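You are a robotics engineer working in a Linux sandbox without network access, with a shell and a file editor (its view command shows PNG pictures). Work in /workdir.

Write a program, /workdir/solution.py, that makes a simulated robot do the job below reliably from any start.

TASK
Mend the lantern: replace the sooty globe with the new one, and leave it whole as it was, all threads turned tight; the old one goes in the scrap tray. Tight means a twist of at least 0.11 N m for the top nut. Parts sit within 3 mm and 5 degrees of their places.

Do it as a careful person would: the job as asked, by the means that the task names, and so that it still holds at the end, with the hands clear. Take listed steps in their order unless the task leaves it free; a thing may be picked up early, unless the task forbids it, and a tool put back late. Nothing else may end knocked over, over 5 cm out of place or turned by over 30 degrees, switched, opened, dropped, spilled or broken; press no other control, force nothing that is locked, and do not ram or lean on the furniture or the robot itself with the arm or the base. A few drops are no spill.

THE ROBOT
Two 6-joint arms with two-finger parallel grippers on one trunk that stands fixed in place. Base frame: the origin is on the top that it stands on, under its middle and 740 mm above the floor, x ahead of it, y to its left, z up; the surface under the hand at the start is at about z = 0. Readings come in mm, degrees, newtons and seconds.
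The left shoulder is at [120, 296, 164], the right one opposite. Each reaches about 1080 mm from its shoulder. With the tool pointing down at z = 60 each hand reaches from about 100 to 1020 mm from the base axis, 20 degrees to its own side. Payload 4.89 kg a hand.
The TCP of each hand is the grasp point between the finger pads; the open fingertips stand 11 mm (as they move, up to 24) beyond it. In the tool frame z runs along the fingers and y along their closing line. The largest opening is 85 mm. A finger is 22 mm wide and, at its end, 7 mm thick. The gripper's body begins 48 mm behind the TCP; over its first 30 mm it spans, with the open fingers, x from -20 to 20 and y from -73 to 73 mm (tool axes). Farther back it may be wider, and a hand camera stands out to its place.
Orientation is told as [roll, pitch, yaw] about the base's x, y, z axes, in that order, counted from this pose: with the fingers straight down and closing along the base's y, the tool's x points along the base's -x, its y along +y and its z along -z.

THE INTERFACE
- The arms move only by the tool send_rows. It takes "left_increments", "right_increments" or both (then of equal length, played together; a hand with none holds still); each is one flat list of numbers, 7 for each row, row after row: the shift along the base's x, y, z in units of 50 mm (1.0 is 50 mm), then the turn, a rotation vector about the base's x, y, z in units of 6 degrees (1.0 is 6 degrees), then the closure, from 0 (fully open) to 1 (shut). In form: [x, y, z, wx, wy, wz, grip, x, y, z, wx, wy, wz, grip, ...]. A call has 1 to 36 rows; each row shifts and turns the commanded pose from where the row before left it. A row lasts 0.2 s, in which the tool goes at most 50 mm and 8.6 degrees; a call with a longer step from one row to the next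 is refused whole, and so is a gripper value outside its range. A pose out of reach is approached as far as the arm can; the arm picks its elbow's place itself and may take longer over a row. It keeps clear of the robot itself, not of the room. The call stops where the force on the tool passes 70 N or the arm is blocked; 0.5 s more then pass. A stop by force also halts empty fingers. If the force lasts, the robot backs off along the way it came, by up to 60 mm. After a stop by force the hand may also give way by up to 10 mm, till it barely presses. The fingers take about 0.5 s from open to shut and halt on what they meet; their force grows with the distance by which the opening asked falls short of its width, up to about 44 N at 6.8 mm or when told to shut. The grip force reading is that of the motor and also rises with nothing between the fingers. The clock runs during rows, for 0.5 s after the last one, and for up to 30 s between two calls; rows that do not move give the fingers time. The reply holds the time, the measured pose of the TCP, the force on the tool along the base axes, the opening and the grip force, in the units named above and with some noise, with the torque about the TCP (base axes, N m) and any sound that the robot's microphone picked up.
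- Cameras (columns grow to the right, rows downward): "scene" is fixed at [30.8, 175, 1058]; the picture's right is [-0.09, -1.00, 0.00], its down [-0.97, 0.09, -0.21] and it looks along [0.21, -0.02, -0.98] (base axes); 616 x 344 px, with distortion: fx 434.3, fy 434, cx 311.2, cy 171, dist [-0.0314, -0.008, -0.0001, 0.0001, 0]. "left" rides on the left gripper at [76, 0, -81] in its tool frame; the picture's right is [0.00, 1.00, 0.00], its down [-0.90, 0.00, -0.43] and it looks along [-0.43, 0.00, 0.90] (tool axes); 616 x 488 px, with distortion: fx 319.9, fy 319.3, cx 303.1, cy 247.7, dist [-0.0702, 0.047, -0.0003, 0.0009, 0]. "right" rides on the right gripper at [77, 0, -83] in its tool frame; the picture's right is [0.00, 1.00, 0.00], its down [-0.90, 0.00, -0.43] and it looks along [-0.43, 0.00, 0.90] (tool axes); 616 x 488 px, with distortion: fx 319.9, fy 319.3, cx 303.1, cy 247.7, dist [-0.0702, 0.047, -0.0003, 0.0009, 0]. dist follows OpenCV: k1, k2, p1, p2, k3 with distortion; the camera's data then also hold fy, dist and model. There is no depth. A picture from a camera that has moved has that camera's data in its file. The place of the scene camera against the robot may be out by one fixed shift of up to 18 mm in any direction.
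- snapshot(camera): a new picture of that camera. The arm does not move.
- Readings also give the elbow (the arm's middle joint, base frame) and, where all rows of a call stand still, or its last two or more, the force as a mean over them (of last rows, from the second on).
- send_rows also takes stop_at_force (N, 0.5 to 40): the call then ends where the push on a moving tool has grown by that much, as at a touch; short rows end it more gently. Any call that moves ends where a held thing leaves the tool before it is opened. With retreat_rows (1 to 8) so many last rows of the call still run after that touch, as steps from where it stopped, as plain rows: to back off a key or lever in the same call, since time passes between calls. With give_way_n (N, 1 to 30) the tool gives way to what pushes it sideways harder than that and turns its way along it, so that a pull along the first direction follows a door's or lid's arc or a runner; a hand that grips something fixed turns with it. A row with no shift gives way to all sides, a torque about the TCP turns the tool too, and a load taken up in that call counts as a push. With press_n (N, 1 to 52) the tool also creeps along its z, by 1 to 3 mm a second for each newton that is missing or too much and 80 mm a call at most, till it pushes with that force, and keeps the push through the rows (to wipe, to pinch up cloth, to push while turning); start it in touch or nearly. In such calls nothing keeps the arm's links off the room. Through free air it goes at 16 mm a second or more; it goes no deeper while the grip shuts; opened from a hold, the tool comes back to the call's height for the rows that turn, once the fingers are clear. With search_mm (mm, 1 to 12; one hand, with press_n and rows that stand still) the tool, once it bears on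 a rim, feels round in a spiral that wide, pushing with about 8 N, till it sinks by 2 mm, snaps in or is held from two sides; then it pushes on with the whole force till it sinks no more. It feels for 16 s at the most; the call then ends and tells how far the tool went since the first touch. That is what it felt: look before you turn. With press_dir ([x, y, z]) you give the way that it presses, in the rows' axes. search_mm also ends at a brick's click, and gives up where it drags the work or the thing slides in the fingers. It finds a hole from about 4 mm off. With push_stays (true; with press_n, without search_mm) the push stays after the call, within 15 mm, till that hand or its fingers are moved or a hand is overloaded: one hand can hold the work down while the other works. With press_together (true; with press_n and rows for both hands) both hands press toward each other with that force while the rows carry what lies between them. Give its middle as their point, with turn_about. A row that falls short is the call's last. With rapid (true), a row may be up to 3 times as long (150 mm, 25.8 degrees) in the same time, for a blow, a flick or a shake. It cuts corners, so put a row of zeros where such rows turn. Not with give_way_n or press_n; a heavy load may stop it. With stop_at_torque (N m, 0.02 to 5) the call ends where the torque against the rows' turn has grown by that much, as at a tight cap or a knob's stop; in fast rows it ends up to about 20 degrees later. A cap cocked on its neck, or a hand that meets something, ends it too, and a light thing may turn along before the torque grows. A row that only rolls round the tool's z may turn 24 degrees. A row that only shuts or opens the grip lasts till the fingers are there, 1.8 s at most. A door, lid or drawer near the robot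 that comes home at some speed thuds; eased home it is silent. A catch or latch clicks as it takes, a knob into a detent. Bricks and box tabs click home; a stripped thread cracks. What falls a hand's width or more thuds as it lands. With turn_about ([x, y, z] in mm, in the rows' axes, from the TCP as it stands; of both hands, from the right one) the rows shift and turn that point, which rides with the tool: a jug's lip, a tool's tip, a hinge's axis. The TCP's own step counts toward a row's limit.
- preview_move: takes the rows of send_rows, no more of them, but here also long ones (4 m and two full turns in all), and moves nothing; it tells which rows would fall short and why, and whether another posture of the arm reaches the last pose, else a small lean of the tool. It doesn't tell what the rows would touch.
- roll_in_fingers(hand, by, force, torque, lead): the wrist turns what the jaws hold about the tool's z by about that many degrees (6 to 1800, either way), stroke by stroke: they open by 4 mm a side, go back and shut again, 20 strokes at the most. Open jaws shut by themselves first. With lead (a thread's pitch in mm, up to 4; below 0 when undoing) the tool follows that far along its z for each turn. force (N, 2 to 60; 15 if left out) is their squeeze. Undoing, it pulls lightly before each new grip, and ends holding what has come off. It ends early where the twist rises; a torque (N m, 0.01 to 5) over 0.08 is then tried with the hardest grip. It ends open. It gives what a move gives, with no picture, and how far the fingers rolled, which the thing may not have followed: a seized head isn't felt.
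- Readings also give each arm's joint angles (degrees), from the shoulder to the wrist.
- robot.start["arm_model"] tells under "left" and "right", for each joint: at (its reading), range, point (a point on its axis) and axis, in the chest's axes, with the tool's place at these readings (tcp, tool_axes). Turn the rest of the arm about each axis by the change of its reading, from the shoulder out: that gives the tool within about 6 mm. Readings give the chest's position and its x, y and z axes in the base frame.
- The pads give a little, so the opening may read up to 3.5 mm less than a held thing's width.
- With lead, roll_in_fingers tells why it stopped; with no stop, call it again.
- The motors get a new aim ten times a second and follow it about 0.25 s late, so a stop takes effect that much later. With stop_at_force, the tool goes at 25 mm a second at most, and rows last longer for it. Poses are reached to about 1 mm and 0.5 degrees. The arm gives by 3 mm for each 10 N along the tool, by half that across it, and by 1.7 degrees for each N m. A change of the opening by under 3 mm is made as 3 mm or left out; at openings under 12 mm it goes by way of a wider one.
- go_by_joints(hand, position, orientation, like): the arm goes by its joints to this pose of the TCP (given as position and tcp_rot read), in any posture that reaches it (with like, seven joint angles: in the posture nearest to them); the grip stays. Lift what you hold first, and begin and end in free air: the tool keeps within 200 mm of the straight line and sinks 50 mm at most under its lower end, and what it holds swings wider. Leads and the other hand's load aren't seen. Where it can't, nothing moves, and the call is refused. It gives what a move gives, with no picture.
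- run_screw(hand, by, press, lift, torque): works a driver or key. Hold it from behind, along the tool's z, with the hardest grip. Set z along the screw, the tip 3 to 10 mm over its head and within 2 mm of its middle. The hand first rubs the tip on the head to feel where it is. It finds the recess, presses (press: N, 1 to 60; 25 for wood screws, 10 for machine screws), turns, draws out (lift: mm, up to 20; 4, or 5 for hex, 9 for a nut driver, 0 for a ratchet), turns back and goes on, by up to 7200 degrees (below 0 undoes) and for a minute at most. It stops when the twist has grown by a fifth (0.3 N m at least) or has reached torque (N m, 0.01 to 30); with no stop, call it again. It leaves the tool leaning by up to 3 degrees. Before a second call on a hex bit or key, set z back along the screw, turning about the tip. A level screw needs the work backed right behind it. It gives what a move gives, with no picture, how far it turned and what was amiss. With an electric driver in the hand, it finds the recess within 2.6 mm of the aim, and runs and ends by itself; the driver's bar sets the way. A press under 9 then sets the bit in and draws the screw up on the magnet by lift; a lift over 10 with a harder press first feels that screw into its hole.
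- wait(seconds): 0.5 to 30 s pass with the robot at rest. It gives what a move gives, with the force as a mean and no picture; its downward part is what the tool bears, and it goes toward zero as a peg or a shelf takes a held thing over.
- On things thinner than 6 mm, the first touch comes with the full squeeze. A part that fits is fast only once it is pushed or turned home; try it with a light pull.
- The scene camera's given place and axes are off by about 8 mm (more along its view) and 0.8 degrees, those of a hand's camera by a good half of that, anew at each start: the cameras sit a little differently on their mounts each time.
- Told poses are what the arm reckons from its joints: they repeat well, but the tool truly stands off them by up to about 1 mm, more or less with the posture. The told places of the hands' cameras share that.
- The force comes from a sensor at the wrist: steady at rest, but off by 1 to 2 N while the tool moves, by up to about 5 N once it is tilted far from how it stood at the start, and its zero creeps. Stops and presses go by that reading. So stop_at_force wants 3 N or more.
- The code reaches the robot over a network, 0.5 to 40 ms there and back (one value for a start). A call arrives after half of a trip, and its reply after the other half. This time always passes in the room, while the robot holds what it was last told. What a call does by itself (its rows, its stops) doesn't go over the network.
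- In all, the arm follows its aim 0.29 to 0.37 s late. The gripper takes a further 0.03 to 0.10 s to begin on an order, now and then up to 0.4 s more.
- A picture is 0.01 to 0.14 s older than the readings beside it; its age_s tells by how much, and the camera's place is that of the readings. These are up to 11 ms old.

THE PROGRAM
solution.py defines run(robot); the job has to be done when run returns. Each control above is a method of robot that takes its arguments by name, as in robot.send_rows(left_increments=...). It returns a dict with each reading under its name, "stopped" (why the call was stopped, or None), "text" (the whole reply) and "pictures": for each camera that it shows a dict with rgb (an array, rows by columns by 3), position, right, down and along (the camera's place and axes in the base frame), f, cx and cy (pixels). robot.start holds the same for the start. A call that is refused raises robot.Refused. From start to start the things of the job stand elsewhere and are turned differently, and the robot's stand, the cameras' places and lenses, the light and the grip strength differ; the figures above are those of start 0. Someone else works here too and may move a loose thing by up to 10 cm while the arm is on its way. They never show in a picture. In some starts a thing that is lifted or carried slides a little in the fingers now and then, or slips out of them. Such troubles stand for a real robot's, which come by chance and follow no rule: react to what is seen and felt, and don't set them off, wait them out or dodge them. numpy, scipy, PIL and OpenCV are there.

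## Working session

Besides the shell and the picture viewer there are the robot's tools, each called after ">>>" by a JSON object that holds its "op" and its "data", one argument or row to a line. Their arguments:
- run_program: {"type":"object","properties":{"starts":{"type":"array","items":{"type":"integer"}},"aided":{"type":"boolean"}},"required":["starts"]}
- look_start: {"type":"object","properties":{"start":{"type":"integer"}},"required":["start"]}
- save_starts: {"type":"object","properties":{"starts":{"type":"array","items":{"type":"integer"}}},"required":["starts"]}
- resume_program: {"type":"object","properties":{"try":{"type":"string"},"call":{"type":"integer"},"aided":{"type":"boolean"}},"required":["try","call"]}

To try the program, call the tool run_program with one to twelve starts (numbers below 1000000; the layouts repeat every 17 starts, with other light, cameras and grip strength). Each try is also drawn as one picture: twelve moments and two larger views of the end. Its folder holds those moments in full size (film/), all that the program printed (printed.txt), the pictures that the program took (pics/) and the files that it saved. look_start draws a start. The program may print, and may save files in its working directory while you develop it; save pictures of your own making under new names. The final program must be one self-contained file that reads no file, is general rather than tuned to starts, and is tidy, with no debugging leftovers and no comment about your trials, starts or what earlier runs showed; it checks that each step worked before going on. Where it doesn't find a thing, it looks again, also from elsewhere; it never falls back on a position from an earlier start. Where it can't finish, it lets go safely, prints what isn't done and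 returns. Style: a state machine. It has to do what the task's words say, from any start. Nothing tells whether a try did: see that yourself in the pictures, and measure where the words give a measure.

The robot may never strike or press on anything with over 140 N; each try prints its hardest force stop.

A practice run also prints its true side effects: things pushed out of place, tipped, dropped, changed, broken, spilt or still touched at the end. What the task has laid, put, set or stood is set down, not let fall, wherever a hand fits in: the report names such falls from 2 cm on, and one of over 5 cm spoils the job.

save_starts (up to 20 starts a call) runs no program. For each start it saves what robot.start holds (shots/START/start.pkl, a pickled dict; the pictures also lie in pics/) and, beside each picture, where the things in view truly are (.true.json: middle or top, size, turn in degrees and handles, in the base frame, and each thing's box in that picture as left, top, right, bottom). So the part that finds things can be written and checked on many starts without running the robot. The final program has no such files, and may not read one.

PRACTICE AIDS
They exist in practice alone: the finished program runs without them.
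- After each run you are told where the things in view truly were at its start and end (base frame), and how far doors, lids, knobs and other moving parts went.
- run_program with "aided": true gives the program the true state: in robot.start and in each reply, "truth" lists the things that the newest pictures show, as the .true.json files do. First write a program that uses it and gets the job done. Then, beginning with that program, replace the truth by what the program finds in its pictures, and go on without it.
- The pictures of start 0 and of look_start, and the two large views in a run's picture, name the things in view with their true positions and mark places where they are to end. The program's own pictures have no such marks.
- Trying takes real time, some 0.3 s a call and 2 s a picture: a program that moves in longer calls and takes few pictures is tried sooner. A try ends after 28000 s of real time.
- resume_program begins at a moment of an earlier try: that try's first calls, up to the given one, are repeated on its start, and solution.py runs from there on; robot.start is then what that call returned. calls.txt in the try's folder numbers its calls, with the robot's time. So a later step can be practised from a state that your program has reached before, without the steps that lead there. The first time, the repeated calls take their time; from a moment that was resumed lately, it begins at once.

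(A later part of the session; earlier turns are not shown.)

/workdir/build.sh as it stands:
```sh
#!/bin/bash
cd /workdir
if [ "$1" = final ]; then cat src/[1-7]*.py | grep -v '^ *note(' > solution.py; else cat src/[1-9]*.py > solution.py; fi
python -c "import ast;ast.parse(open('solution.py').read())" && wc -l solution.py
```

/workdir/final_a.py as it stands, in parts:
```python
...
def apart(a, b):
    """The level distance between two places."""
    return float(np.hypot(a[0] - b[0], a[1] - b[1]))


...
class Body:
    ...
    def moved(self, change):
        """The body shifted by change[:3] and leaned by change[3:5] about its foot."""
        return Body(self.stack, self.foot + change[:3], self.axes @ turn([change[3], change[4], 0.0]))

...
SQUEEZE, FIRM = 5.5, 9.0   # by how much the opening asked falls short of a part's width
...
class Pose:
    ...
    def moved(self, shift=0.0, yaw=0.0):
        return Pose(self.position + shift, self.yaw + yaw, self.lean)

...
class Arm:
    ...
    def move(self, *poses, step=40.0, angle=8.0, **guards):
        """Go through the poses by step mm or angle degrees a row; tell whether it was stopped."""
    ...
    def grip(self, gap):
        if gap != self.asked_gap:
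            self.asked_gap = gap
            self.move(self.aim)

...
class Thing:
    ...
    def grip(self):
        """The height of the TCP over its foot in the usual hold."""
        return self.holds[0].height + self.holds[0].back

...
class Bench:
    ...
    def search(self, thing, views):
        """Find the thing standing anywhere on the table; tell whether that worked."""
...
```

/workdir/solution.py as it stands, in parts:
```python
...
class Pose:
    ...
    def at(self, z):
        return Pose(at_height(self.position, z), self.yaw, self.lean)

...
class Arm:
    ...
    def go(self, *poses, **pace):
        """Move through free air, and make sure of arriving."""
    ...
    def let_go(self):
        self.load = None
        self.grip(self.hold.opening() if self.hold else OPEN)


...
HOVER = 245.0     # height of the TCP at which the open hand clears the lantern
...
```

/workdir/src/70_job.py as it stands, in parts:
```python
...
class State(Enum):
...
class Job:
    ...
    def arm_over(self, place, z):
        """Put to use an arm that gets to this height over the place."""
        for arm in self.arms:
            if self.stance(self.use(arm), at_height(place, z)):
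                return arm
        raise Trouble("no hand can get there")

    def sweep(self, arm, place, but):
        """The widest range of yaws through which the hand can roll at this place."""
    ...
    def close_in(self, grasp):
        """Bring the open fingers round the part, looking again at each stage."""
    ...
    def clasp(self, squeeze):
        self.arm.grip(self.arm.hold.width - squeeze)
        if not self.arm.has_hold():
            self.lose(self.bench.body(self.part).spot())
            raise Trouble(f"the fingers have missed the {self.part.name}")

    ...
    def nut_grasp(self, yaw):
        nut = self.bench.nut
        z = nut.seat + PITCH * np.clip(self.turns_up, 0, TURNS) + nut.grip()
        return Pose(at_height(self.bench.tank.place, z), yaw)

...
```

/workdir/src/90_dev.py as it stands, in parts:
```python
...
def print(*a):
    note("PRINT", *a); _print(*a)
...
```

>>> {"op": "run_program", "data": {
  "starts": [66,67,68,69,70,71,72,73,74,75,76,77]
}}

```text
start 66: the program ran to its end; ended at 585 s after 326 calls; force stops 0; side effects: none; picture: runs/031_start66/film.png
truly, at the start (base frame, mm): lantern tank middle [193.0, 47.0, 97.0], turned -146.0 degrees; new globe middle [73.0, -87.0, 35.0], turned 46.0 degrees; lantern hood middle [193.0, 47.0, 165.0], turned -146.0 degrees; top nut middle [193.0, 47.0, 194.0], turned -146.0 degrees; scrap tray top [304.0, 262.0, 4.0], turned -135.0 degrees; lantern leaflet middle [547.0, 23.0, 133.0], turned -152.0 degrees
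truly, at the end (base frame, mm): lantern tank middle [187.0, 48.0, 97.0], turned -150.0 degrees; new globe middle [188.0, 48.0, 119.0], turned 46.0 degrees; lantern hood middle [188.0, 49.0, 164.0], turned -152.0 degrees; top nut middle [187.0, 48.0, 194.0], turned 172.0 degrees; sooty globe middle [307.0, 261.0, 39.0], turned -108.0 degrees; scrap tray top [304.0, 262.0, 4.0], turned -135.0 degrees; scrap tray middle [304.0, 262.0, 13.0], turned -135.0 degrees
The lantern is mended.

start 67: the program ran to its end; ended at 606 s after 377 calls; force stops 0; side effects: none; picture: runs/031_start67/film.png
truly, at the start (base frame, mm): lantern tank middle [249.0, -3.0, 97.0], turned -67.0 degrees; new globe middle [140.0, -173.0, 35.0], turned -132.0 degrees; lantern hood middle [249.0, -3.0, 165.0], turned -67.0 degrees; top nut middle [249.0, -3.0, 194.0], turned -67.0 degrees; sooty globe middle [249.0, -3.0, 119.0], turned -67.0 degrees; scrap tray top [375.0, 332.0, 4.0], turned -135.0 degrees; lantern leaflet middle [670.0, 185.0, 133.0], turned -137.0 degrees; scrap tray middle [375.0, 332.0, 13.0], turned -135.0 degrees
truly, at the end (base frame, mm): lantern tank middle [254.0, 1.0, 97.0], turned -69.0 degrees; new globe middle [253.0, 2.0, 119.0], turned -136.0 degrees; lantern hood middle [254.0, 1.0, 164.0], turned -64.0 degrees; top nut middle [254.0, 1.0, 194.0], turned 110.0 degrees; sooty globe middle [374.0, 333.0, 39.0], turned -26.0 degrees; scrap tray top [375.0, 332.0, 4.0], turned -135.0 degrees; scrap tray middle [375.0, 332.0, 13.0], turned -135.0 degrees
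seat: the new globe does not sit as it should
The lantern is mended.

start 68: the program ran to its end; ended at 534 s after 297 calls; force stops 0; side effects: none; picture: runs/031_start68/film.png
truly, at the start (base frame, mm): lantern tank middle [203.0, 116.0, 97.0], turned -94.0 degrees; new globe middle [294.0, -84.0, 35.0], turned -116.0 degrees; lantern hood middle [203.0, 116.0, 165.0], turned -94.0 degrees; top nut middle [203.0, 116.0, 194.0], turned -94.0 degrees; sooty globe middle [203.0, 116.0, 119.0], turned -94.0 degrees; scrap tray top [280.0, 450.0, 4.0], turned -90.0 degrees; lantern leaflet middle [562.0, 295.0, 133.0], turned -74.0 degrees
truly, at the end (base frame, mm): lantern tank middle [205.0, 117.0, 97.0], turned -94.0 degrees; lantern hood middle [205.0, 117.0, 164.0], turned -92.0 degrees; top nut middle [205.0, 117.0, 194.0], turned 131.0 degrees; sooty globe middle [277.0, 450.0, 39.0], turned -62.0 degrees; scrap tray top [280.0, 450.0, 4.0], turned -90.0 degrees; lantern leaflet middle [562.0, 295.0, 133.0], turned -74.0 degrees; scrap tray middle [280.0, 450.0, 13.0], turned -90.0 degrees
The lantern is mended.

start 69: the program ran to its end; ended at 521 s after 297 calls; force stops 0; side effects: none; picture: runs/031_start69/film.png
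truly, at the start (base frame, mm): lantern tank middle [205.0, 12.0, 97.0], turned -112.0 degrees; new globe middle [341.0, -254.0, 35.0], turned -153.0 degrees; lantern hood middle [205.0, 12.0, 165.0], turned -112.0 degrees; top nut middle [205.0, 12.0, 194.0], turned -112.0 degrees; sooty globe middle [205.0, 12.0, 119.0], turned -112.0 degrees; lantern leaflet middle [582.0, 356.0, 133.0], turned -91.0 degrees
truly, at the end (base frame, mm): lantern tank middle [204.0, 10.0, 97.0], turned -113.0 degrees; new globe middle [202.0, 10.0, 119.0], turned -146.0 degrees; lantern hood middle [203.0, 10.0, 164.0], turned -137.0 degrees; sooty globe middle [227.0, 299.0, 39.0], turned -89.0 degrees; scrap tray top [230.0, 300.0, 4.0], turned -90.0 degrees; lantern leaflet middle [582.0, 356.0, 133.0], turned -91.0 degrees; scrap tray middle [230.0, 300.0, 13.0], turned -90.0 degrees
The lantern is mended.

start 70: the program ran to its end; ended at 523 s after 314 calls; force stops 0; side effects: none; picture: runs/031_start70/film.png
truly, at the start (base frame, mm): lantern tank middle [299.0, -58.0, 97.0], turned -126.0 degrees; new globe middle [228.0, -249.0, 35.0], turned 33.0 degrees; lantern hood middle [299.0, -58.0, 165.0], turned -126.0 degrees; top nut middle [299.0, -58.0, 194.0], turned -126.0 degrees; sooty globe middle [299.0, -58.0, 119.0], turned -126.0 degrees; scrap tray top [230.0, 200.0, 4.0], turned -90.0 degrees; lantern leaflet middle [629.0, 155.0, 133.0], turned -89.0 degrees
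truly, at the end (base frame, mm): lantern tank middle [297.0, -56.0, 97.0], turned -126.0 degrees; new globe middle [297.0, -55.0, 119.0], turned 55.0 degrees; lantern hood middle [297.0, -55.0, 164.0], turned -128.0 degrees; top nut middle [297.0, -56.0, 194.0], turned 101.0 degrees; sooty globe middle [231.0, 201.0, 39.0], turned -102.0 degrees; scrap tray top [230.0, 200.0, 4.0], turned -90.0 degrees
The lantern is mended.

start 71: the program ran to its end; ended at 618 s after 357 calls; force stops 0; side effects: none; picture: runs/031_start71/film.png
truly, at the start (base frame, mm): lantern tank middle [161.0, 127.0, 97.0], turned -91.0 degrees; new globe middle [204.0, -34.0, 35.0], turned 99.0 degrees; lantern hood middle [161.0, 127.0, 165.0], turned -91.0 degrees; top nut middle [161.0, 127.0, 194.0], turned -91.0 degrees; sooty globe middle [161.0, 127.0, 119.0], turned -91.0 degrees; scrap tray top [280.0, 450.0, 4.0], turned -90.0 degrees; lantern leaflet middle [619.0, 384.0, 133.0], turned -106.0 degrees
truly, at the end (base frame, mm): lantern tank middle [166.0, 131.0, 97.0], turned -92.0 degrees; new globe middle [165.0, 131.0, 119.0], turned 116.0 degrees; lantern hood middle [166.0, 132.0, 164.0], turned -93.0 degrees; top nut middle [166.0, 131.0, 194.0], turned 26.0 degrees; sooty globe middle [279.0, 451.0, 39.0], turned -60.0 degrees; scrap tray top [280.0, 450.0, 4.0], turned -90.0 degrees; lantern leaflet middle [619.0, 384.0, 133.0], turned -106.0 degrees; scrap tray middle [280.0, 450.0, 13.0], turned -90.0 degrees
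park: the part has slipped out of the left hand
take: the hood does not come free
The lantern is mended.

start 72: the program ran to its end; ended at 517 s after 287 calls; force stops 0; side effects: none; picture: runs/031_start72/film.png
truly, at the start (base frame, mm): lantern tank middle [223.0, 199.0, 97.0], turned -165.0 degrees; new globe middle [141.0, 48.0, 35.0], turned 125.0 degrees; lantern hood middle [223.0, 199.0, 165.0], turned -165.0 degrees; top nut middle [223.0, 199.0, 194.0], turned -165.0 degrees; sooty globe middle [223.0, 199.0, 119.0], turned -165.0 degrees; scrap tray top [445.0, 403.0, 4.0], turned -135.0 degrees; lantern leaflet middle [623.0, 162.0, 133.0], turned -117.0 degrees; scrap tray middle [445.0, 403.0, 13.0], turned -135.0 degrees
truly, at the end (base frame, mm): lantern tank middle [222.0, 197.0, 97.0], turned -165.0 degrees; new globe middle [222.0, 197.0, 119.0], turned 158.0 degrees; lantern hood middle [222.0, 196.0, 164.0], turned -161.0 degrees; top nut middle [222.0, 197.0, 194.0], turned 66.0 degrees; sooty globe middle [446.0, 400.0, 39.0], turned -148.0 degrees; scrap tray top [445.0, 403.0, 4.0], turned -135.0 degrees; scrap tray middle [445.0, 403.0, 13.0], turned -135.0 degrees
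The lantern is mended.

start 73: the program ran to its end; ended at 514 s after 294 calls; force stops 0; side effects: none; picture: runs/031_start73/film.png
truly, at the start (base frame, mm): lantern tank middle [337.0, 168.0, 97.0], turned -169.0 degrees; new globe middle [164.0, 102.0, 35.0], turned -106.0 degrees; lantern hood middle [337.0, 168.0, 165.0], turned -169.0 degrees; top nut middle [337.0, 168.0, 194.0], turned -169.0 degrees; sooty globe middle [337.0, 168.0, 119.0], turned -169.0 degrees; scrap tray top [445.0, 403.0, 4.0], turned -135.0 degrees; scrap tray middle [445.0, 403.0, 13.0], turned -135.0 degrees; lantern leaflet middle [660.0, 158.0, 133.0], turned -137.0 degrees
truly, at the end (base frame, mm): lantern tank middle [333.0, 170.0, 97.0], turned -169.0 degrees; lantern hood middle [334.0, 171.0, 164.0], turned -162.0 degrees; top nut middle [333.0, 170.0, 194.0], turned -9.0 degrees; sooty globe middle [448.0, 401.0, 39.0], turned -158.0 degrees; scrap tray top [445.0, 403.0, 4.0], turned -135.0 degrees; scrap tray middle [445.0, 403.0, 13.0], turned -135.0 degrees
The lantern is mended.

start 74: the program ran to its end; ended at 676 s after 417 calls; force stops 0; side effects: none; picture: runs/031_start74/film.png
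truly, at the start (base frame, mm): lantern tank middle [177.0, 12.0, 97.0], turned -163.0 degrees; new globe middle [110.0, -125.0, 35.0], turned -75.0 degrees; lantern hood middle [177.0, 12.0, 165.0], turned -163.0 degrees; top nut middle [177.0, 12.0, 194.0], turned -163.0 degrees; sooty globe middle [177.0, 12.0, 119.0], turned -163.0 degrees; scrap tray top [304.0, 262.0, 4.0], turned -135.0 degrees; lantern leaflet middle [590.0, 75.0, 133.0], turned -144.0 degrees
truly, at the end (base frame, mm): lantern tank middle [179.0, 15.0, 97.0], turned -165.0 degrees; new globe middle [180.0, 14.0, 119.0], turned -62.0 degrees; lantern hood middle [180.0, 15.0, 164.0], turned -163.0 degrees; top nut middle [179.0, 15.0, 194.0], turned -32.0 degrees; sooty globe middle [303.0, 262.0, 39.0], turned -126.0 degrees; scrap tray top [304.0, 262.0, 4.0], turned -135.0 degrees; scrap tray middle [304.0, 262.0, 13.0], turned -135.0 degrees
take: the part has slipped out of the left hand
take: the sooty globe is not as it was
take: the left hand falls short
The lantern is mended.

start 75: the program ran to its end; ended at 507 s after 290 calls; force stops 0; side effects: none; picture: runs/031_start75/film.png
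truly, at the start (base frame, mm): lantern tank middle [40.0, 153.0, 97.0], turned -113.0 degrees; new globe middle [251.0, 69.0, 35.0], turned -57.0 degrees; lantern hood middle [40.0, 153.0, 165.0], turned -113.0 degrees; top nut middle [40.0, 153.0, 194.0], turned -113.0 degrees; sooty globe middle [40.0, 153.0, 119.0], turned -113.0 degrees; scrap tray top [375.0, 332.0, 4.0], turned -135.0 degrees
truly, at the end (base frame, mm): lantern tank middle [41.0, 155.0, 97.0], turned -113.0 degrees; new globe middle [41.0, 156.0, 119.0], turned -78.0 degrees; lantern hood middle [41.0, 154.0, 164.0], turned -81.0 degrees; top nut middle [41.0, 155.0, 194.0], turned 115.0 degrees; sooty globe middle [376.0, 328.0, 39.0], turned -74.0 degrees; scrap tray top [375.0, 332.0, 4.0], turned -135.0 degrees; scrap tray middle [375.0, 332.0, 13.0], turned -135.0 degrees
The lantern is mended.

start 76: the program ran to its end; ended at 518 s after 294 calls; force stops 0; side effects: none; picture: runs/031_start76/film.png
truly, at the start (base frame, mm): lantern tank middle [216.0, 108.0, 97.0], turned -68.0 degrees; new globe middle [99.0, -43.0, 35.0], turned 29.0 degrees; lantern hood middle [216.0, 108.0, 165.0], turned -68.0 degrees; top nut middle [216.0, 108.0, 194.0], turned -68.0 degrees; scrap tray top [375.0, 332.0, 4.0], turned -135.0 degrees; lantern leaflet middle [572.0, 24.0, 133.0], turned -148.0 degrees
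truly, at the end (base frame, mm): lantern tank middle [216.0, 110.0, 97.0], turned -67.0 degrees; lantern hood middle [216.0, 109.0, 164.0], turned -56.0 degrees; top nut middle [216.0, 110.0, 194.0], turned 138.0 degrees; sooty globe middle [376.0, 328.0, 39.0], turned -40.0 degrees; scrap tray top [375.0, 332.0, 4.0], turned -135.0 degrees; scrap tray middle [375.0, 332.0, 13.0], turned -135.0 degrees
The lantern is mended.

start 77: the program ran to its end; ended at 511 s after 286 calls; force stops 0; side effects: none; picture: runs/031_start77/film.png
truly, at the start (base frame, mm): lantern tank middle [230.0, 111.0, 97.0], turned -146.0 degrees; new globe middle [103.0, 162.0, 35.0], turned 62.0 degrees; lantern hood middle [230.0, 111.0, 165.0], turned -146.0 degrees; top nut middle [230.0, 111.0, 194.0], turned -146.0 degrees; scrap tray top [445.0, 403.0, 4.0], turned -135.0 degrees
truly, at the end (base frame, mm): lantern tank middle [233.0, 110.0, 97.0], turned -126.0 degrees; lantern hood middle [232.0, 110.0, 164.0], turned -120.0 degrees; top nut middle [233.0, 110.0, 194.0], turned -18.0 degrees; sooty globe middle [448.0, 403.0, 39.0], turned -87.0 degrees; scrap tray top [445.0, 403.0, 4.0], turned -135.0 degrees; scrap tray middle [445.0, 403.0, 13.0], turned -135.0 degrees
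The lantern is mended.
```

```bash
cd /workdir && md5sum solution.py final_a.py && ls runs/031_start69 runs/031_start69/film && ls runs/031_start69/pics | tail -8 && python - <<'E'
from PIL import Image, ImageDraw
import glob
ims=[]
for s in range(66,78):
    p=sorted(f for f in glob.glob(f'runs/031_start{s}/pics/*.png') if 'scene' not in f)
    im=Image.open(p[-2]).convert('RGB').resize((308*1+12,254)); ImageDraw.Draw(im).text((4,4),f'{s} {p[-2].split("/")[-1]}',fill='yellow'); ims.append(im)
M=Image.new('RGB',(320*4,254*3))
for i,im in enumerate(ims): M.paste(im,(320*(i%4),254*(i//4)))
M.save('pics/m.png')
E
```

```text
17e3dd8309b688d3fe3774bcdf52dd24  solution.py
17e3dd8309b688d3fe3774bcdf52dd24  final_a.py
runs/031_start69:
calls.txt
film
film.png
pics
printed.txt
solution.py

runs/031_start69/film:
00_0s.png
01_28s.png
02_53s.png
03_79s.png
04_107s.png
05_137s.png
06_169s.png
07_213s.png
08_264s.png
09_333s.png
10_418s.png
11_521s.png
329_left.json
329_left.png
331_left.json
331_left.png
332_left.json
332_left.png
338_left.json
338_left.png
```

View /workdir/pics/m.png

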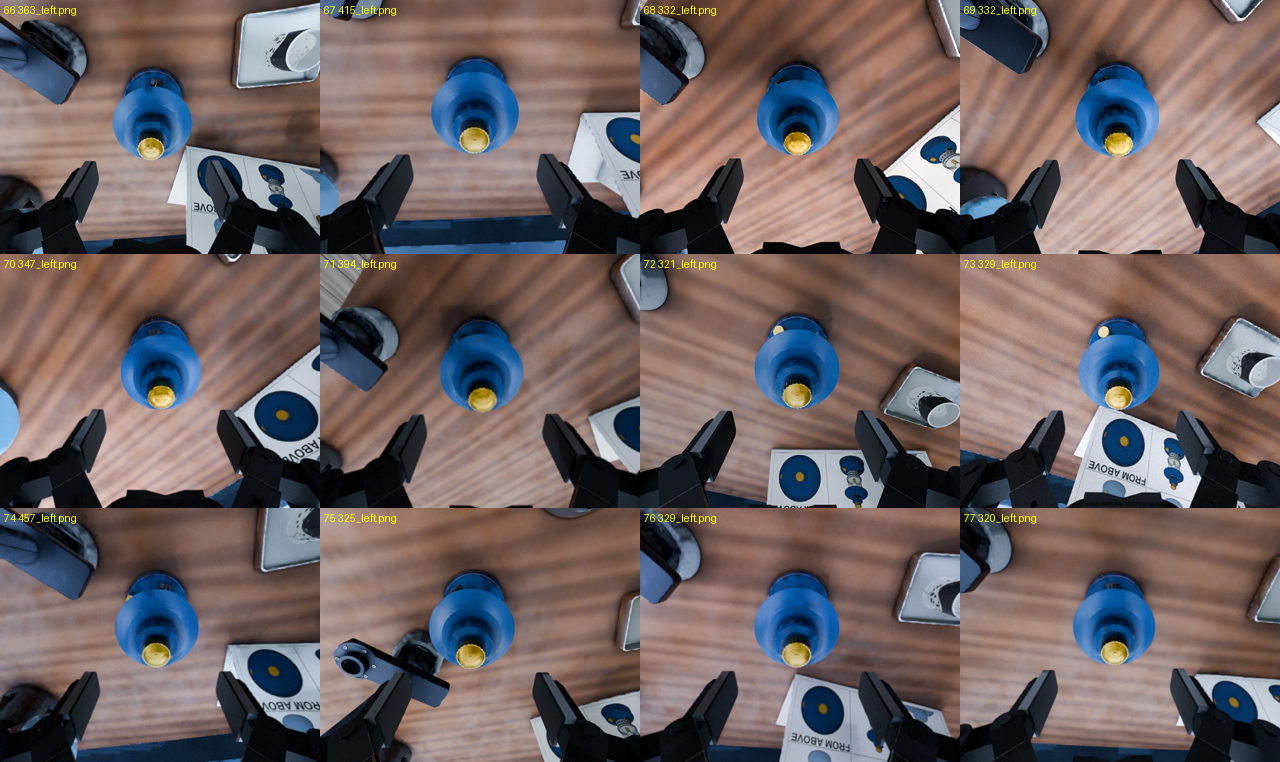

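View /workdir/runs/031_start69/film.png

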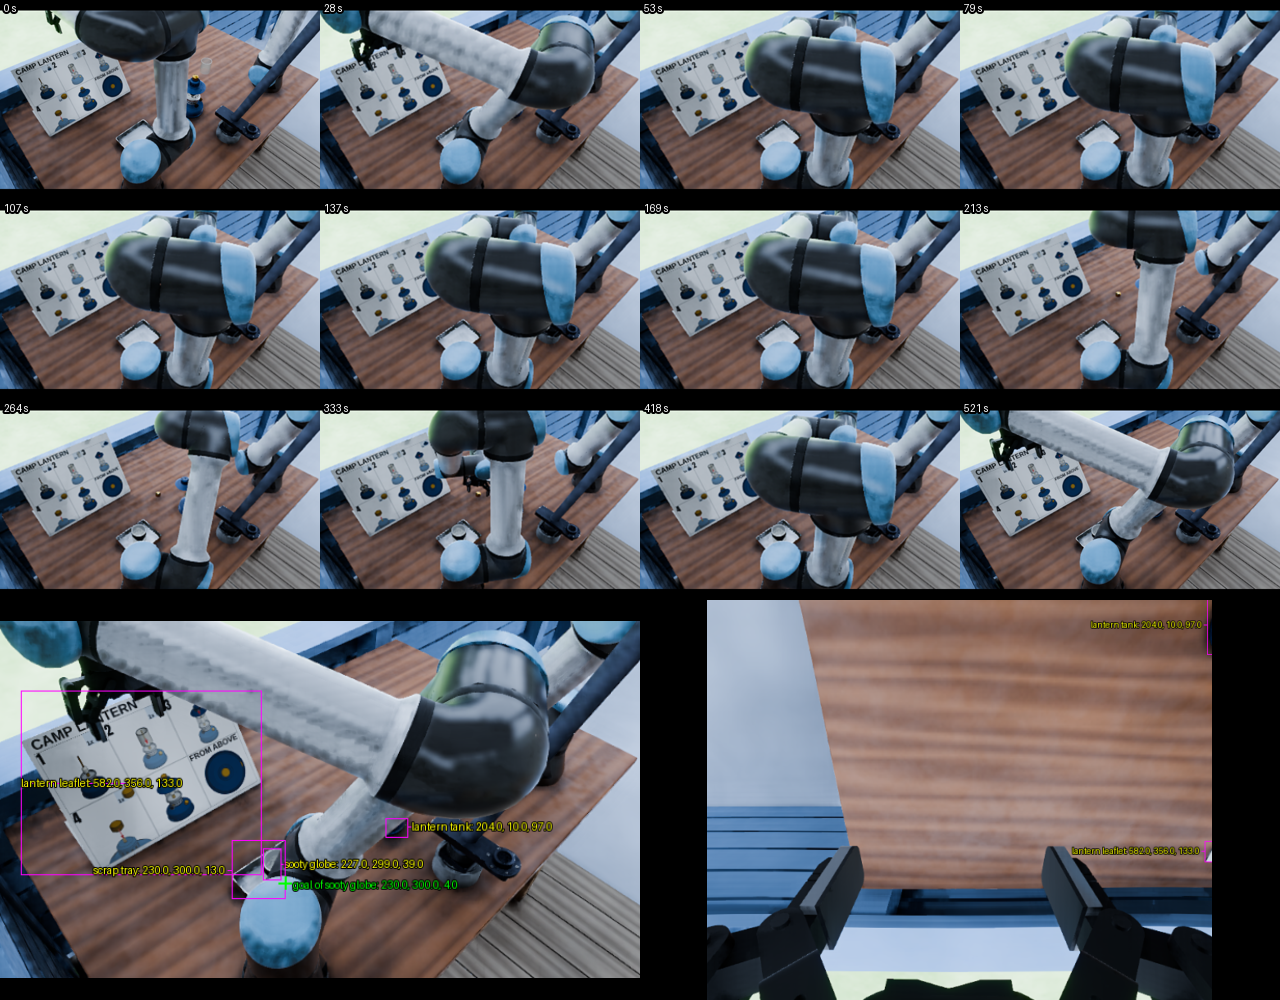

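```bash
cd /workdir && cat > exp_walk.py <<'E'


class Walk(Job):
    def yaw(self, tag):
        r = self.robot.snapshot(camera=self.arm.side)
        t = [t for t in r["truth"] if "tank" in t["name"]]
        self.seen.append(f"{tag}{t[0]['yaw']:.0f}({t[0]['centre'][0]:.0f},{t[0]['centre'][1]:.0f})F{np.hypot(*self.arm.force[:2]):.0f}" if t else "?")
    def stroke(self, *a):
        if len(self.seen) == 1: self.yaw("b")
        r = super().stroke(*a); self.yaw("s"); return r
    def reach_for_nut(self, undoing):
        self.seen = []
        r = super().reach_for_nut(undoing); self.yaw("0:"); return r
    def holds_fast(self):
        _print(*self.seen)
        self.arm.let_go(); self.arm.go(self.arm.aim.at(HOVER))
        raise SystemExit
_run = run
def run(robot):
    global Job
    Job = Walk
    try: _run(robot)
    except SystemExit: pass
E
./build.sh && cat exp_walk.py >> solution.py
```

```text
1823 solution.py
```

>>> {"op": "run_program", "data": {
  "starts": [77,34,49,64],
  "aided": true
}}

```text
start 77: the program ran to its end; ended at 149 s after 78 calls; force stops 0; side effects: none; picture: runs/032_start77/film.png
truly, at the start (base frame, mm): lantern tank middle [230.0, 111.0, 97.0], turned -146.0 degrees; new globe middle [103.0, 162.0, 35.0], turned 62.0 degrees; lantern hood middle [230.0, 111.0, 165.0], turned -146.0 degrees; top nut middle [230.0, 111.0, 194.0], turned -146.0 degrees; scrap tray top [445.0, 403.0, 4.0], turned -135.0 degrees
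truly, at the end (base frame, mm): lantern tank middle [231.0, 111.0, 97.0], turned -143.0 degrees; new globe middle [103.0, 162.0, 35.0], turned 62.0 degrees; lantern hood middle [232.0, 111.0, 165.0], turned -140.0 degrees; top nut middle [231.0, 111.0, 200.0], turned 125.0 degrees; scrap tray top [445.0, 403.0, 4.0], turned -135.0 degrees; scrap tray middle [445.0, 403.0, 13.0], turned -135.0 degrees
0:-146(230,111)F0 b-145(229,110)F1 s-144(230,111)F4 s-144(231,110)F4 s-143(231,110)F4 s-143(231,110)F1 s-143(231,110)F1 s-143(231,111)F0 s-143(231,111)F1
79 calls 295 s

start 34: the program ran to its end; ended at 157 s after 80 calls; force stops 0; side effects: none; picture: runs/032_start34/film.png
truly, at the start (base frame, mm): lantern tank middle [203.0, 116.0, 97.0], turned -94.0 degrees; new globe middle [294.0, -84.0, 35.0], turned -116.0 degrees; lantern hood middle [203.0, 116.0, 165.0], turned -94.0 degrees; top nut middle [203.0, 116.0, 194.0], turned -94.0 degrees; sooty globe middle [203.0, 116.0, 119.0], turned -94.0 degrees; scrap tray top [280.0, 450.0, 4.0], turned -90.0 degrees; lantern leaflet middle [562.0, 295.0, 133.0], turned -74.0 degrees; scrap tray middle [280.0, 450.0, 13.0], turned -90.0 degrees
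truly, at the end (base frame, mm): lantern tank middle [205.0, 114.0, 97.0], turned -87.0 degrees; new globe middle [294.0, -84.0, 35.0], turned -116.0 degrees; lantern hood middle [205.0, 115.0, 165.0], turned -87.0 degrees; top nut middle [205.0, 114.0, 200.0], turned -176.0 degrees; sooty globe middle [205.0, 115.0, 119.0], turned -87.0 degrees; scrap tray top [280.0, 450.0, 4.0], turned -90.0 degrees; scrap tray middle [280.0, 450.0, 13.0], turned -90.0 degrees; lantern leaflet middle [562.0, 295.0, 133.0], turned -74.0 degrees
0:-94(203,116)F0 b-91(202,115)F0 s-89(203,116)F4 s-88(204,114)F4 s-88(204,114)F3 s-88(204,114)F4 s-87(205,114)F3 s-87(205,114)F3 s-87(205,114)F3
81 calls 316 s

start 49: the program ran to its end; ended at 62 s after 47 calls; force stops 0; side effects: none; picture: runs/032_start49/film.png
truly, at the start (base frame, mm): lantern tank middle [193.0, 47.0, 97.0], turned -146.0 degrees; new globe middle [73.0, -87.0, 35.0], turned 46.0 degrees; lantern hood middle [193.0, 47.0, 165.0], turned -146.0 degrees; top nut middle [193.0, 47.0, 194.0], turned -146.0 degrees; sooty globe middle [193.0, 47.0, 119.0], turned -146.0 degrees; scrap tray top [304.0, 262.0, 4.0], turned -135.0 degrees; lantern leaflet middle [547.0, 22.0, 133.0], turned -152.0 degrees
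truly, at the end (base frame, mm): lantern tank middle [191.0, 45.0, 97.0], turned -143.0 degrees; new globe middle [73.0, -87.0, 35.0], turned 46.0 degrees; lantern hood middle [190.0, 46.0, 165.0], turned -141.0 degrees; top nut middle [191.0, 45.0, 194.0], turned -23.0 degrees; sooty globe middle [190.0, 46.0, 119.0], turned -141.0 degrees; scrap tray top [304.0, 262.0, 4.0], turned -135.0 degrees; scrap tray middle [304.0, 262.0, 13.0], turned -135.0 degrees; lantern leaflet middle [547.0, 22.0, 133.0], turned -152.0 degrees
0:-146(193,47)F0 b-143(191,46)F2 s-142(192,45)F3
48 calls 109 s

start 64: the program ran to its end; ended at 141 s after 77 calls; force stops 0; side effects: none; picture: runs/032_start64/film.png
truly, at the start (base frame, mm): lantern tank middle [287.0, 135.0, 97.0], turned -73.0 degrees; new globe middle [49.0, 114.0, 35.0], turned -126.0 degrees; lantern hood middle [287.0, 135.0, 165.0], turned -73.0 degrees; top nut middle [287.0, 135.0, 194.0], turned -73.0 degrees; sooty globe middle [287.0, 135.0, 119.0], turned -73.0 degrees; scrap tray top [445.0, 403.0, 4.0], turned -135.0 degrees; lantern leaflet middle [679.0, 149.0, 133.0], turned -134.0 degrees
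truly, at the end (base frame, mm): lantern tank middle [289.0, 135.0, 97.0], turned -71.0 degrees; new globe middle [49.0, 114.0, 35.0], turned -126.0 degrees; lantern hood middle [288.0, 136.0, 165.0], turned -71.0 degrees; top nut middle [289.0, 135.0, 200.0], turned -136.0 degrees; sooty globe middle [288.0, 136.0, 119.0], turned -70.0 degrees; scrap tray top [445.0, 403.0, 4.0], turned -135.0 degrees; scrap tray middle [445.0, 403.0, 13.0], turned -135.0 degrees; lantern leaflet middle [679.0, 149.0, 133.0], turned -134.0 degrees
0:-73(287,135)F0 b-73(287,135)F1 s-71(288,135)F4 s-71(288,135)F5 s-71(289,134)F4 s-71(289,135)F3 s-71(289,135)F1 s-71(289,135)F4 s-71(289,135)F1
78 calls 295 s
```

```bash
cd /workdir && sed -n '34,80p' runs/031_start77/calls.txt | awk '{printf "%s:%s%s ", $1,$2,substr($4,1,2)}'; cat > solution.py <<'E'
def run(robot):
    r = robot.start
    print({k: r[k] for k in ("left_position", "left_tcp_rot", "left_force", "left_ft_torque", "left_finger_gap", "left_finger_force") if k in r})
E
```

```text
34:47.8se 35:49.7se 36:49.7sn 37:50.9se 38:52.6se 39:53.8se 40:57.9se 41:59.8se 42:65.8se 43:67.1se 44:71.0se 45:72.1se 46:73.6se 47:79.7se 48:82.1se 49:86.0se 50:87.5se 51:94.5se 52:96.8se 53:100.7se 54:102.2se 55:108.2se 56:110.5se 57:114.4se 58:115.5se 59:117.1se 60:123.6se 61:125.8se 62:129.7se 63:131.2se 64:137.7se 65:139.4se 66:143.3se 67:144.9se 68:151.0se 69:153.7se 70:154.8se 71:156.2se 72:160.1se 73:161.6se 74:168.1se 75:172.0se 76:173.2se 77:173.2sn 78:173.6pr 79:177.9se 80:177.9sn 
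```

>>> {"op": "resume_program", "data": {
  "try": "031_start77",
  "call": 39,
  "aided": true
}}

```text
start 77: the program ran to its end; ended at 54 s after 0 calls; force stops 0; side effects: lantern nut is still touched; picture: runs/033_start77/film.png
truly, at the start (base frame, mm): lantern tank middle [230.0, 111.0, 97.0], turned -146.0 degrees; new globe middle [103.0, 162.0, 35.0], turned 62.0 degrees; lantern hood middle [230.0, 111.0, 165.0], turned -146.0 degrees; top nut middle [230.0, 111.0, 194.0], turned -146.0 degrees; scrap tray top [445.0, 403.0, 4.0], turned -135.0 degrees
truly, at the end (base frame, mm): lantern tank middle [230.0, 111.0, 97.0], turned -146.0 degrees; new globe middle [103.0, 162.0, 35.0], turned 62.0 degrees; lantern hood middle [230.0, 111.0, 165.0], turned -146.0 degrees; top nut middle [230.0, 111.0, 194.0], turned -146.0 degrees; scrap tray top [445.0, 403.0, 4.0], turned -135.0 degrees; scrap tray middle [445.0, 403.0, 13.0], turned -135.0 degrees
{'left_position': [231.8, 110.4, 210.4], 'left_tcp_rot': [0.0, -0.1, 170.6], 'left_force': [-1.3, 2.1, 11.8], 'left_ft_torque': [0.11, 0.08, -0.02], 'left_finger_gap': 24.5, 'left_finger_force': 19.7}
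```

>>> {"op": "resume_program", "data": {
  "try": "031_start77",
  "call": 41,
  "aided": true
}}

```text
start 77: the program ran to its end; ended at 60 s after 0 calls; force stops 0; side effects: lantern nut is still touched; picture: runs/034_start77/film.png
truly, at the start (base frame, mm): lantern tank middle [230.0, 111.0, 97.0], turned -146.0 degrees; new globe middle [103.0, 162.0, 35.0], turned 62.0 degrees; lantern hood middle [230.0, 111.0, 165.0], turned -146.0 degrees; top nut middle [230.0, 111.0, 194.0], turned -146.0 degrees; scrap tray top [445.0, 403.0, 4.0], turned -135.0 degrees
truly, at the end (base frame, mm): lantern tank middle [229.0, 106.0, 97.0], turned -140.0 degrees; new globe middle [103.0, 162.0, 35.0], turned 62.0 degrees; lantern hood middle [229.0, 106.0, 165.0], turned -138.0 degrees; top nut middle [229.0, 106.0, 194.0], turned -116.0 degrees
{'left_position': [231.4, 109.0, 207.9], 'left_tcp_rot': [0.0, -0.3, -129.4], 'left_force': [0.2, 0.2, 0.3], 'left_ft_torque': [-0.05, 0.04, 0.0], 'left_finger_gap': 24.5, 'left_finger_force': 19.1}
```

>>> {"op": "resume_program", "data": {
  "try": "031_start77",
  "call": 77,
  "aided": true
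}}

```text
start 77: the program ran to its end; ended at 173 s after 0 calls; force stops 0; side effects: lantern nut is still touched; picture: runs/035_start77/film.png
truly, at the start (base frame, mm): lantern tank middle [230.0, 111.0, 97.0], turned -146.0 degrees; new globe middle [103.0, 162.0, 35.0], turned 62.0 degrees; lantern hood middle [230.0, 111.0, 165.0], turned -146.0 degrees; top nut middle [230.0, 111.0, 194.0], turned -146.0 degrees; scrap tray top [445.0, 403.0, 4.0], turned -135.0 degrees
truly, at the end (base frame, mm): lantern tank middle [231.0, 110.0, 97.0], turned -124.0 degrees; new globe middle [103.0, 162.0, 35.0], turned 62.0 degrees; lantern hood middle [231.0, 111.0, 165.0], turned -122.0 degrees; top nut middle [231.0, 110.0, 209.0], turned 66.0 degrees; scrap tray top [445.0, 403.0, 4.0], turned -135.0 degrees; scrap tray middle [445.0, 403.0, 13.0], turned -135.0 degrees
{'left_position': [231.1, 110.3, 226.3], 'left_tcp_rot': [0.2, 0.1, 110.9], 'left_force': [-0.4, 0.0, 0.0], 'left_ft_torque': [0.0, -0.06, 0.0], 'left_finger_gap': 24.5, 'left_finger_force': 18.6}
```

```bash
cd /workdir && cat > tstat.py <<'E'
import sys,glob,re
for pat in sys.argv[1:]:
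  for d in sorted(glob.glob(f'runs/{pat}*')):
    rows=[];sn=[];br=[]
    for l in open(d+'/log.txt'):
        m=re.search(r'^\d+ [\d.]+ (tighten|unscrew)/move .*?\[[^,]*,[^,]*, ([\d.]+)\] \[[^,]*,[^,]*, ([-\d.]+)\] F\[[^,]*,[^,]*, ([-\d.]+)\] T([-\d.]+) g[\d.]+/([\d.]+)',l)
        if m: (rows if m[1]=='tighten' else br).append([float(x) for x in m.groups()[1:]])
        m=re.search(r'^\d+ (tighten|inspect)\S* SNAP.* tank\[[^]]*\]y(-?\d+).* nut\[[^]]*\]y(-?\d+)',l)
        if m: sn.append((m[1],int(m[3])-int(m[2])))
    a=[y for k,y in sn if k=='tighten']; b=[y for k,y in sn if k=='inspect']
    w=lambda x:(x+180)%360-180
    print(d[-2:],f"brk z{br[0][0]}>{br[1][0]} | z{rows[0][0]}>{rows[-1][0]} hand{w(rows[-1][1]-rows[0][1]):.0f} nut{w(b[0]-a[-1]) if a and b else '?'} T{rows[0][3]}..{rows[-1][3]} grip{rows[0][4]}>{rows[-1][4]}")
E
python tstat.py 025 026 028
```

```text
34 brk z210.5>207.9 | z211.5>211.2 hand-15 nut-13 T0.11..0.25 grip32.8>33.0
35 brk z211.6>209.3 | z211.1>210.5 hand-22 nut-17 T-0.03..0.29 grip42.6>41.8
36 brk z211.0>211.0 | z211.4>211.1 hand-23 nut-22 T0.01..0.24 grip29.3>28.8
37 brk z210.7>209.4 | z208.9>207.4 hand-29 nut-22 T0.06..0.21 grip27.1>27.1
38 brk z210.9>210.7 | z211.6>208.7 hand-31 nut-12 T0.02..0.23 grip31.4>28.9
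39 brk z210.5>208.2 | z210.4>210.3 hand-18 nut-17 T0.1..0.29 grip32.3>32.4
40 brk z210.4>210.4 | z210.2>210.2 hand-8 nut-8 T0.05..0.22 grip38.7>38.6
41 brk z211.1>210.4 | z210.9>209.9 hand-20 nut-16 T-0.02..0.23 grip29.0>29.6
42 brk z210.9>211.0 | z211.4>211.3 hand-14 nut-14 T0.02..0.21 grip43.2>43.1
43 brk z211.0>207.7 | z209.3>207.6 hand-28 nut-18 T-0.1..0.24 grip20.8>24.5
44 brk z208.4>208.2 | z210.7>207.9 hand-55 nut-23 T0.04..0.25 grip21.2>21.2
45 brk z210.7>210.3 | z210.7>209.9 hand-17 nut-13 T-0.03..0.23 grip30.0>29.7
46 brk z210.8>210.1 | z210.6>208.7 hand-22 nut-15 T-0.04..0.25 grip39.7>37.9
47 brk z210.9>208.6 | z211.2>208.3 hand-28 nut-13 T-0.01..0.27 grip24.3>22.7
48 brk z209.7>207.4 | z210.8>207.5 hand-54 nut-25 T0.05..0.26 grip20.4>20.0
49 brk z208.3>208.2 | z208.0>207.8 hand-25 nut-5 T0.01..0.24 grip22.0>25.6
50 brk z211.3>211.3 | z210.7>207.7 hand-46 nut-25 T0.08..0.22 grip24.7>28.8
51 brk z211.1>211.1 | z211.4>211.2 hand-16 nut-16 T0.01..0.24 grip42.6>42.1
52 brk z208.5>208.0 | z208.6>207.9 hand-15 nut-2 T-0.06..0.29 grip23.4>27.1
53 brk z211.4>211.3 | z211.2>208.8 hand-29 nut-14 T0.01..0.27 grip33.2>38.2
54 brk z210.4>210.2 | z211.1>210.2 hand-20 nut-14 T-0.05..0.25 grip28.0>27.7
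55 brk z210.1>208.2 | z211.4>208.4 hand-45 nut-23 T0.03..0.25 grip24.6>22.4
56 brk z210.8>208.8 | z211.0>211.0 hand-13 nut-13 T0.08..0.24 grip28.4>28.3
57 brk z211.2>211.0 | z210.9>210.4 hand-20 nut-18 T-0.03..0.21 grip35.0>35.7
58 brk z210.7>210.8 | z211.0>207.9 hand-36 nut-17 T0.02..0.29 grip35.2>40.7
59 brk z209.0>207.8 | z211.1>209.3 hand-19 nut-17 T0.04..0.24 grip18.2>21.7
60 brk z211.2>210.8 | z211.0>210.8 hand-17 nut-16 T0.04..0.24 grip36.0>36.6
61 brk z210.5>208.2 | z210.9>207.8 hand-32 nut-12 T0.04..0.32 grip28.4>33.1
62 brk z210.9>210.4 | z210.9>210.7 hand-16 nut-16 T0.06..0.26 grip37.2>37.8
63 brk z210.8>210.2 | z210.5>209.7 hand-22 nut-18 T-0.04..0.25 grip25.9>25.9
64 brk z210.3>209.0 | z210.5>210.3 hand-16 nut-14 T0.03..0.25 grip27.3>28.1
65 brk z210.3>208.3 | z210.7>209.6 hand-25 nut-20 T0.01..0.24 grip24.0>28.8
```

```bash
cd /workdir && cat > exp_tw.py <<'E'


class Tw(Job):
    def truth(self):
        r = self.robot.snapshot(camera=self.arm.side)
        g = lambda n: [t for t in r["truth"] if n in t["name"]][0]
        return g("tank")["yaw"], g("nut")["yaw"], np.array(g("nut")["centre"])
    def unscrew(self):
        self.part, place = self.bench.nut, self.nut_grasp(0).position
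        arm = self.arm_over(place, place[2]); arm.hold = self.part.holds[0]
        low, high = self.sweep(arm, place, [self.bench.tank])
        self.close_in(self.nut_grasp((low + high) / 2))
        t0, n0, _ = self.truth(); free = arm.twist
        self.clasp(FIRM); a = arm.squeeze
        arm.grip(0.0); _print("grip", a, arm.squeeze, arm.gap)
        w = lambda x: (x + 180) % 360 - 180
        for step, count, kw in ((4, 8, dict(press_n=3)), (-4, 16, {})):
            out = []
            for i in range(count):
                arm.move(arm.aim.moved(yaw=step), angle=2, **kw)
                t, n, c = self.truth()
                out.append(f"{w(n - t - n0 + t0):.0f}/{w(t - t0):.0f}:{100 * (arm.twist - free):.0f}")
            _print(*out, "z", arm.pose.position[2], "off", round(apart(c, arm.pose.position), 1), arm.force)
        arm.let_go(); arm.go(arm.aim.at(HOVER))
        return State.DONE
Job = Tw
E
./build.sh && cat exp_tw.py >> solution.py
```

```text
1823 solution.py
```

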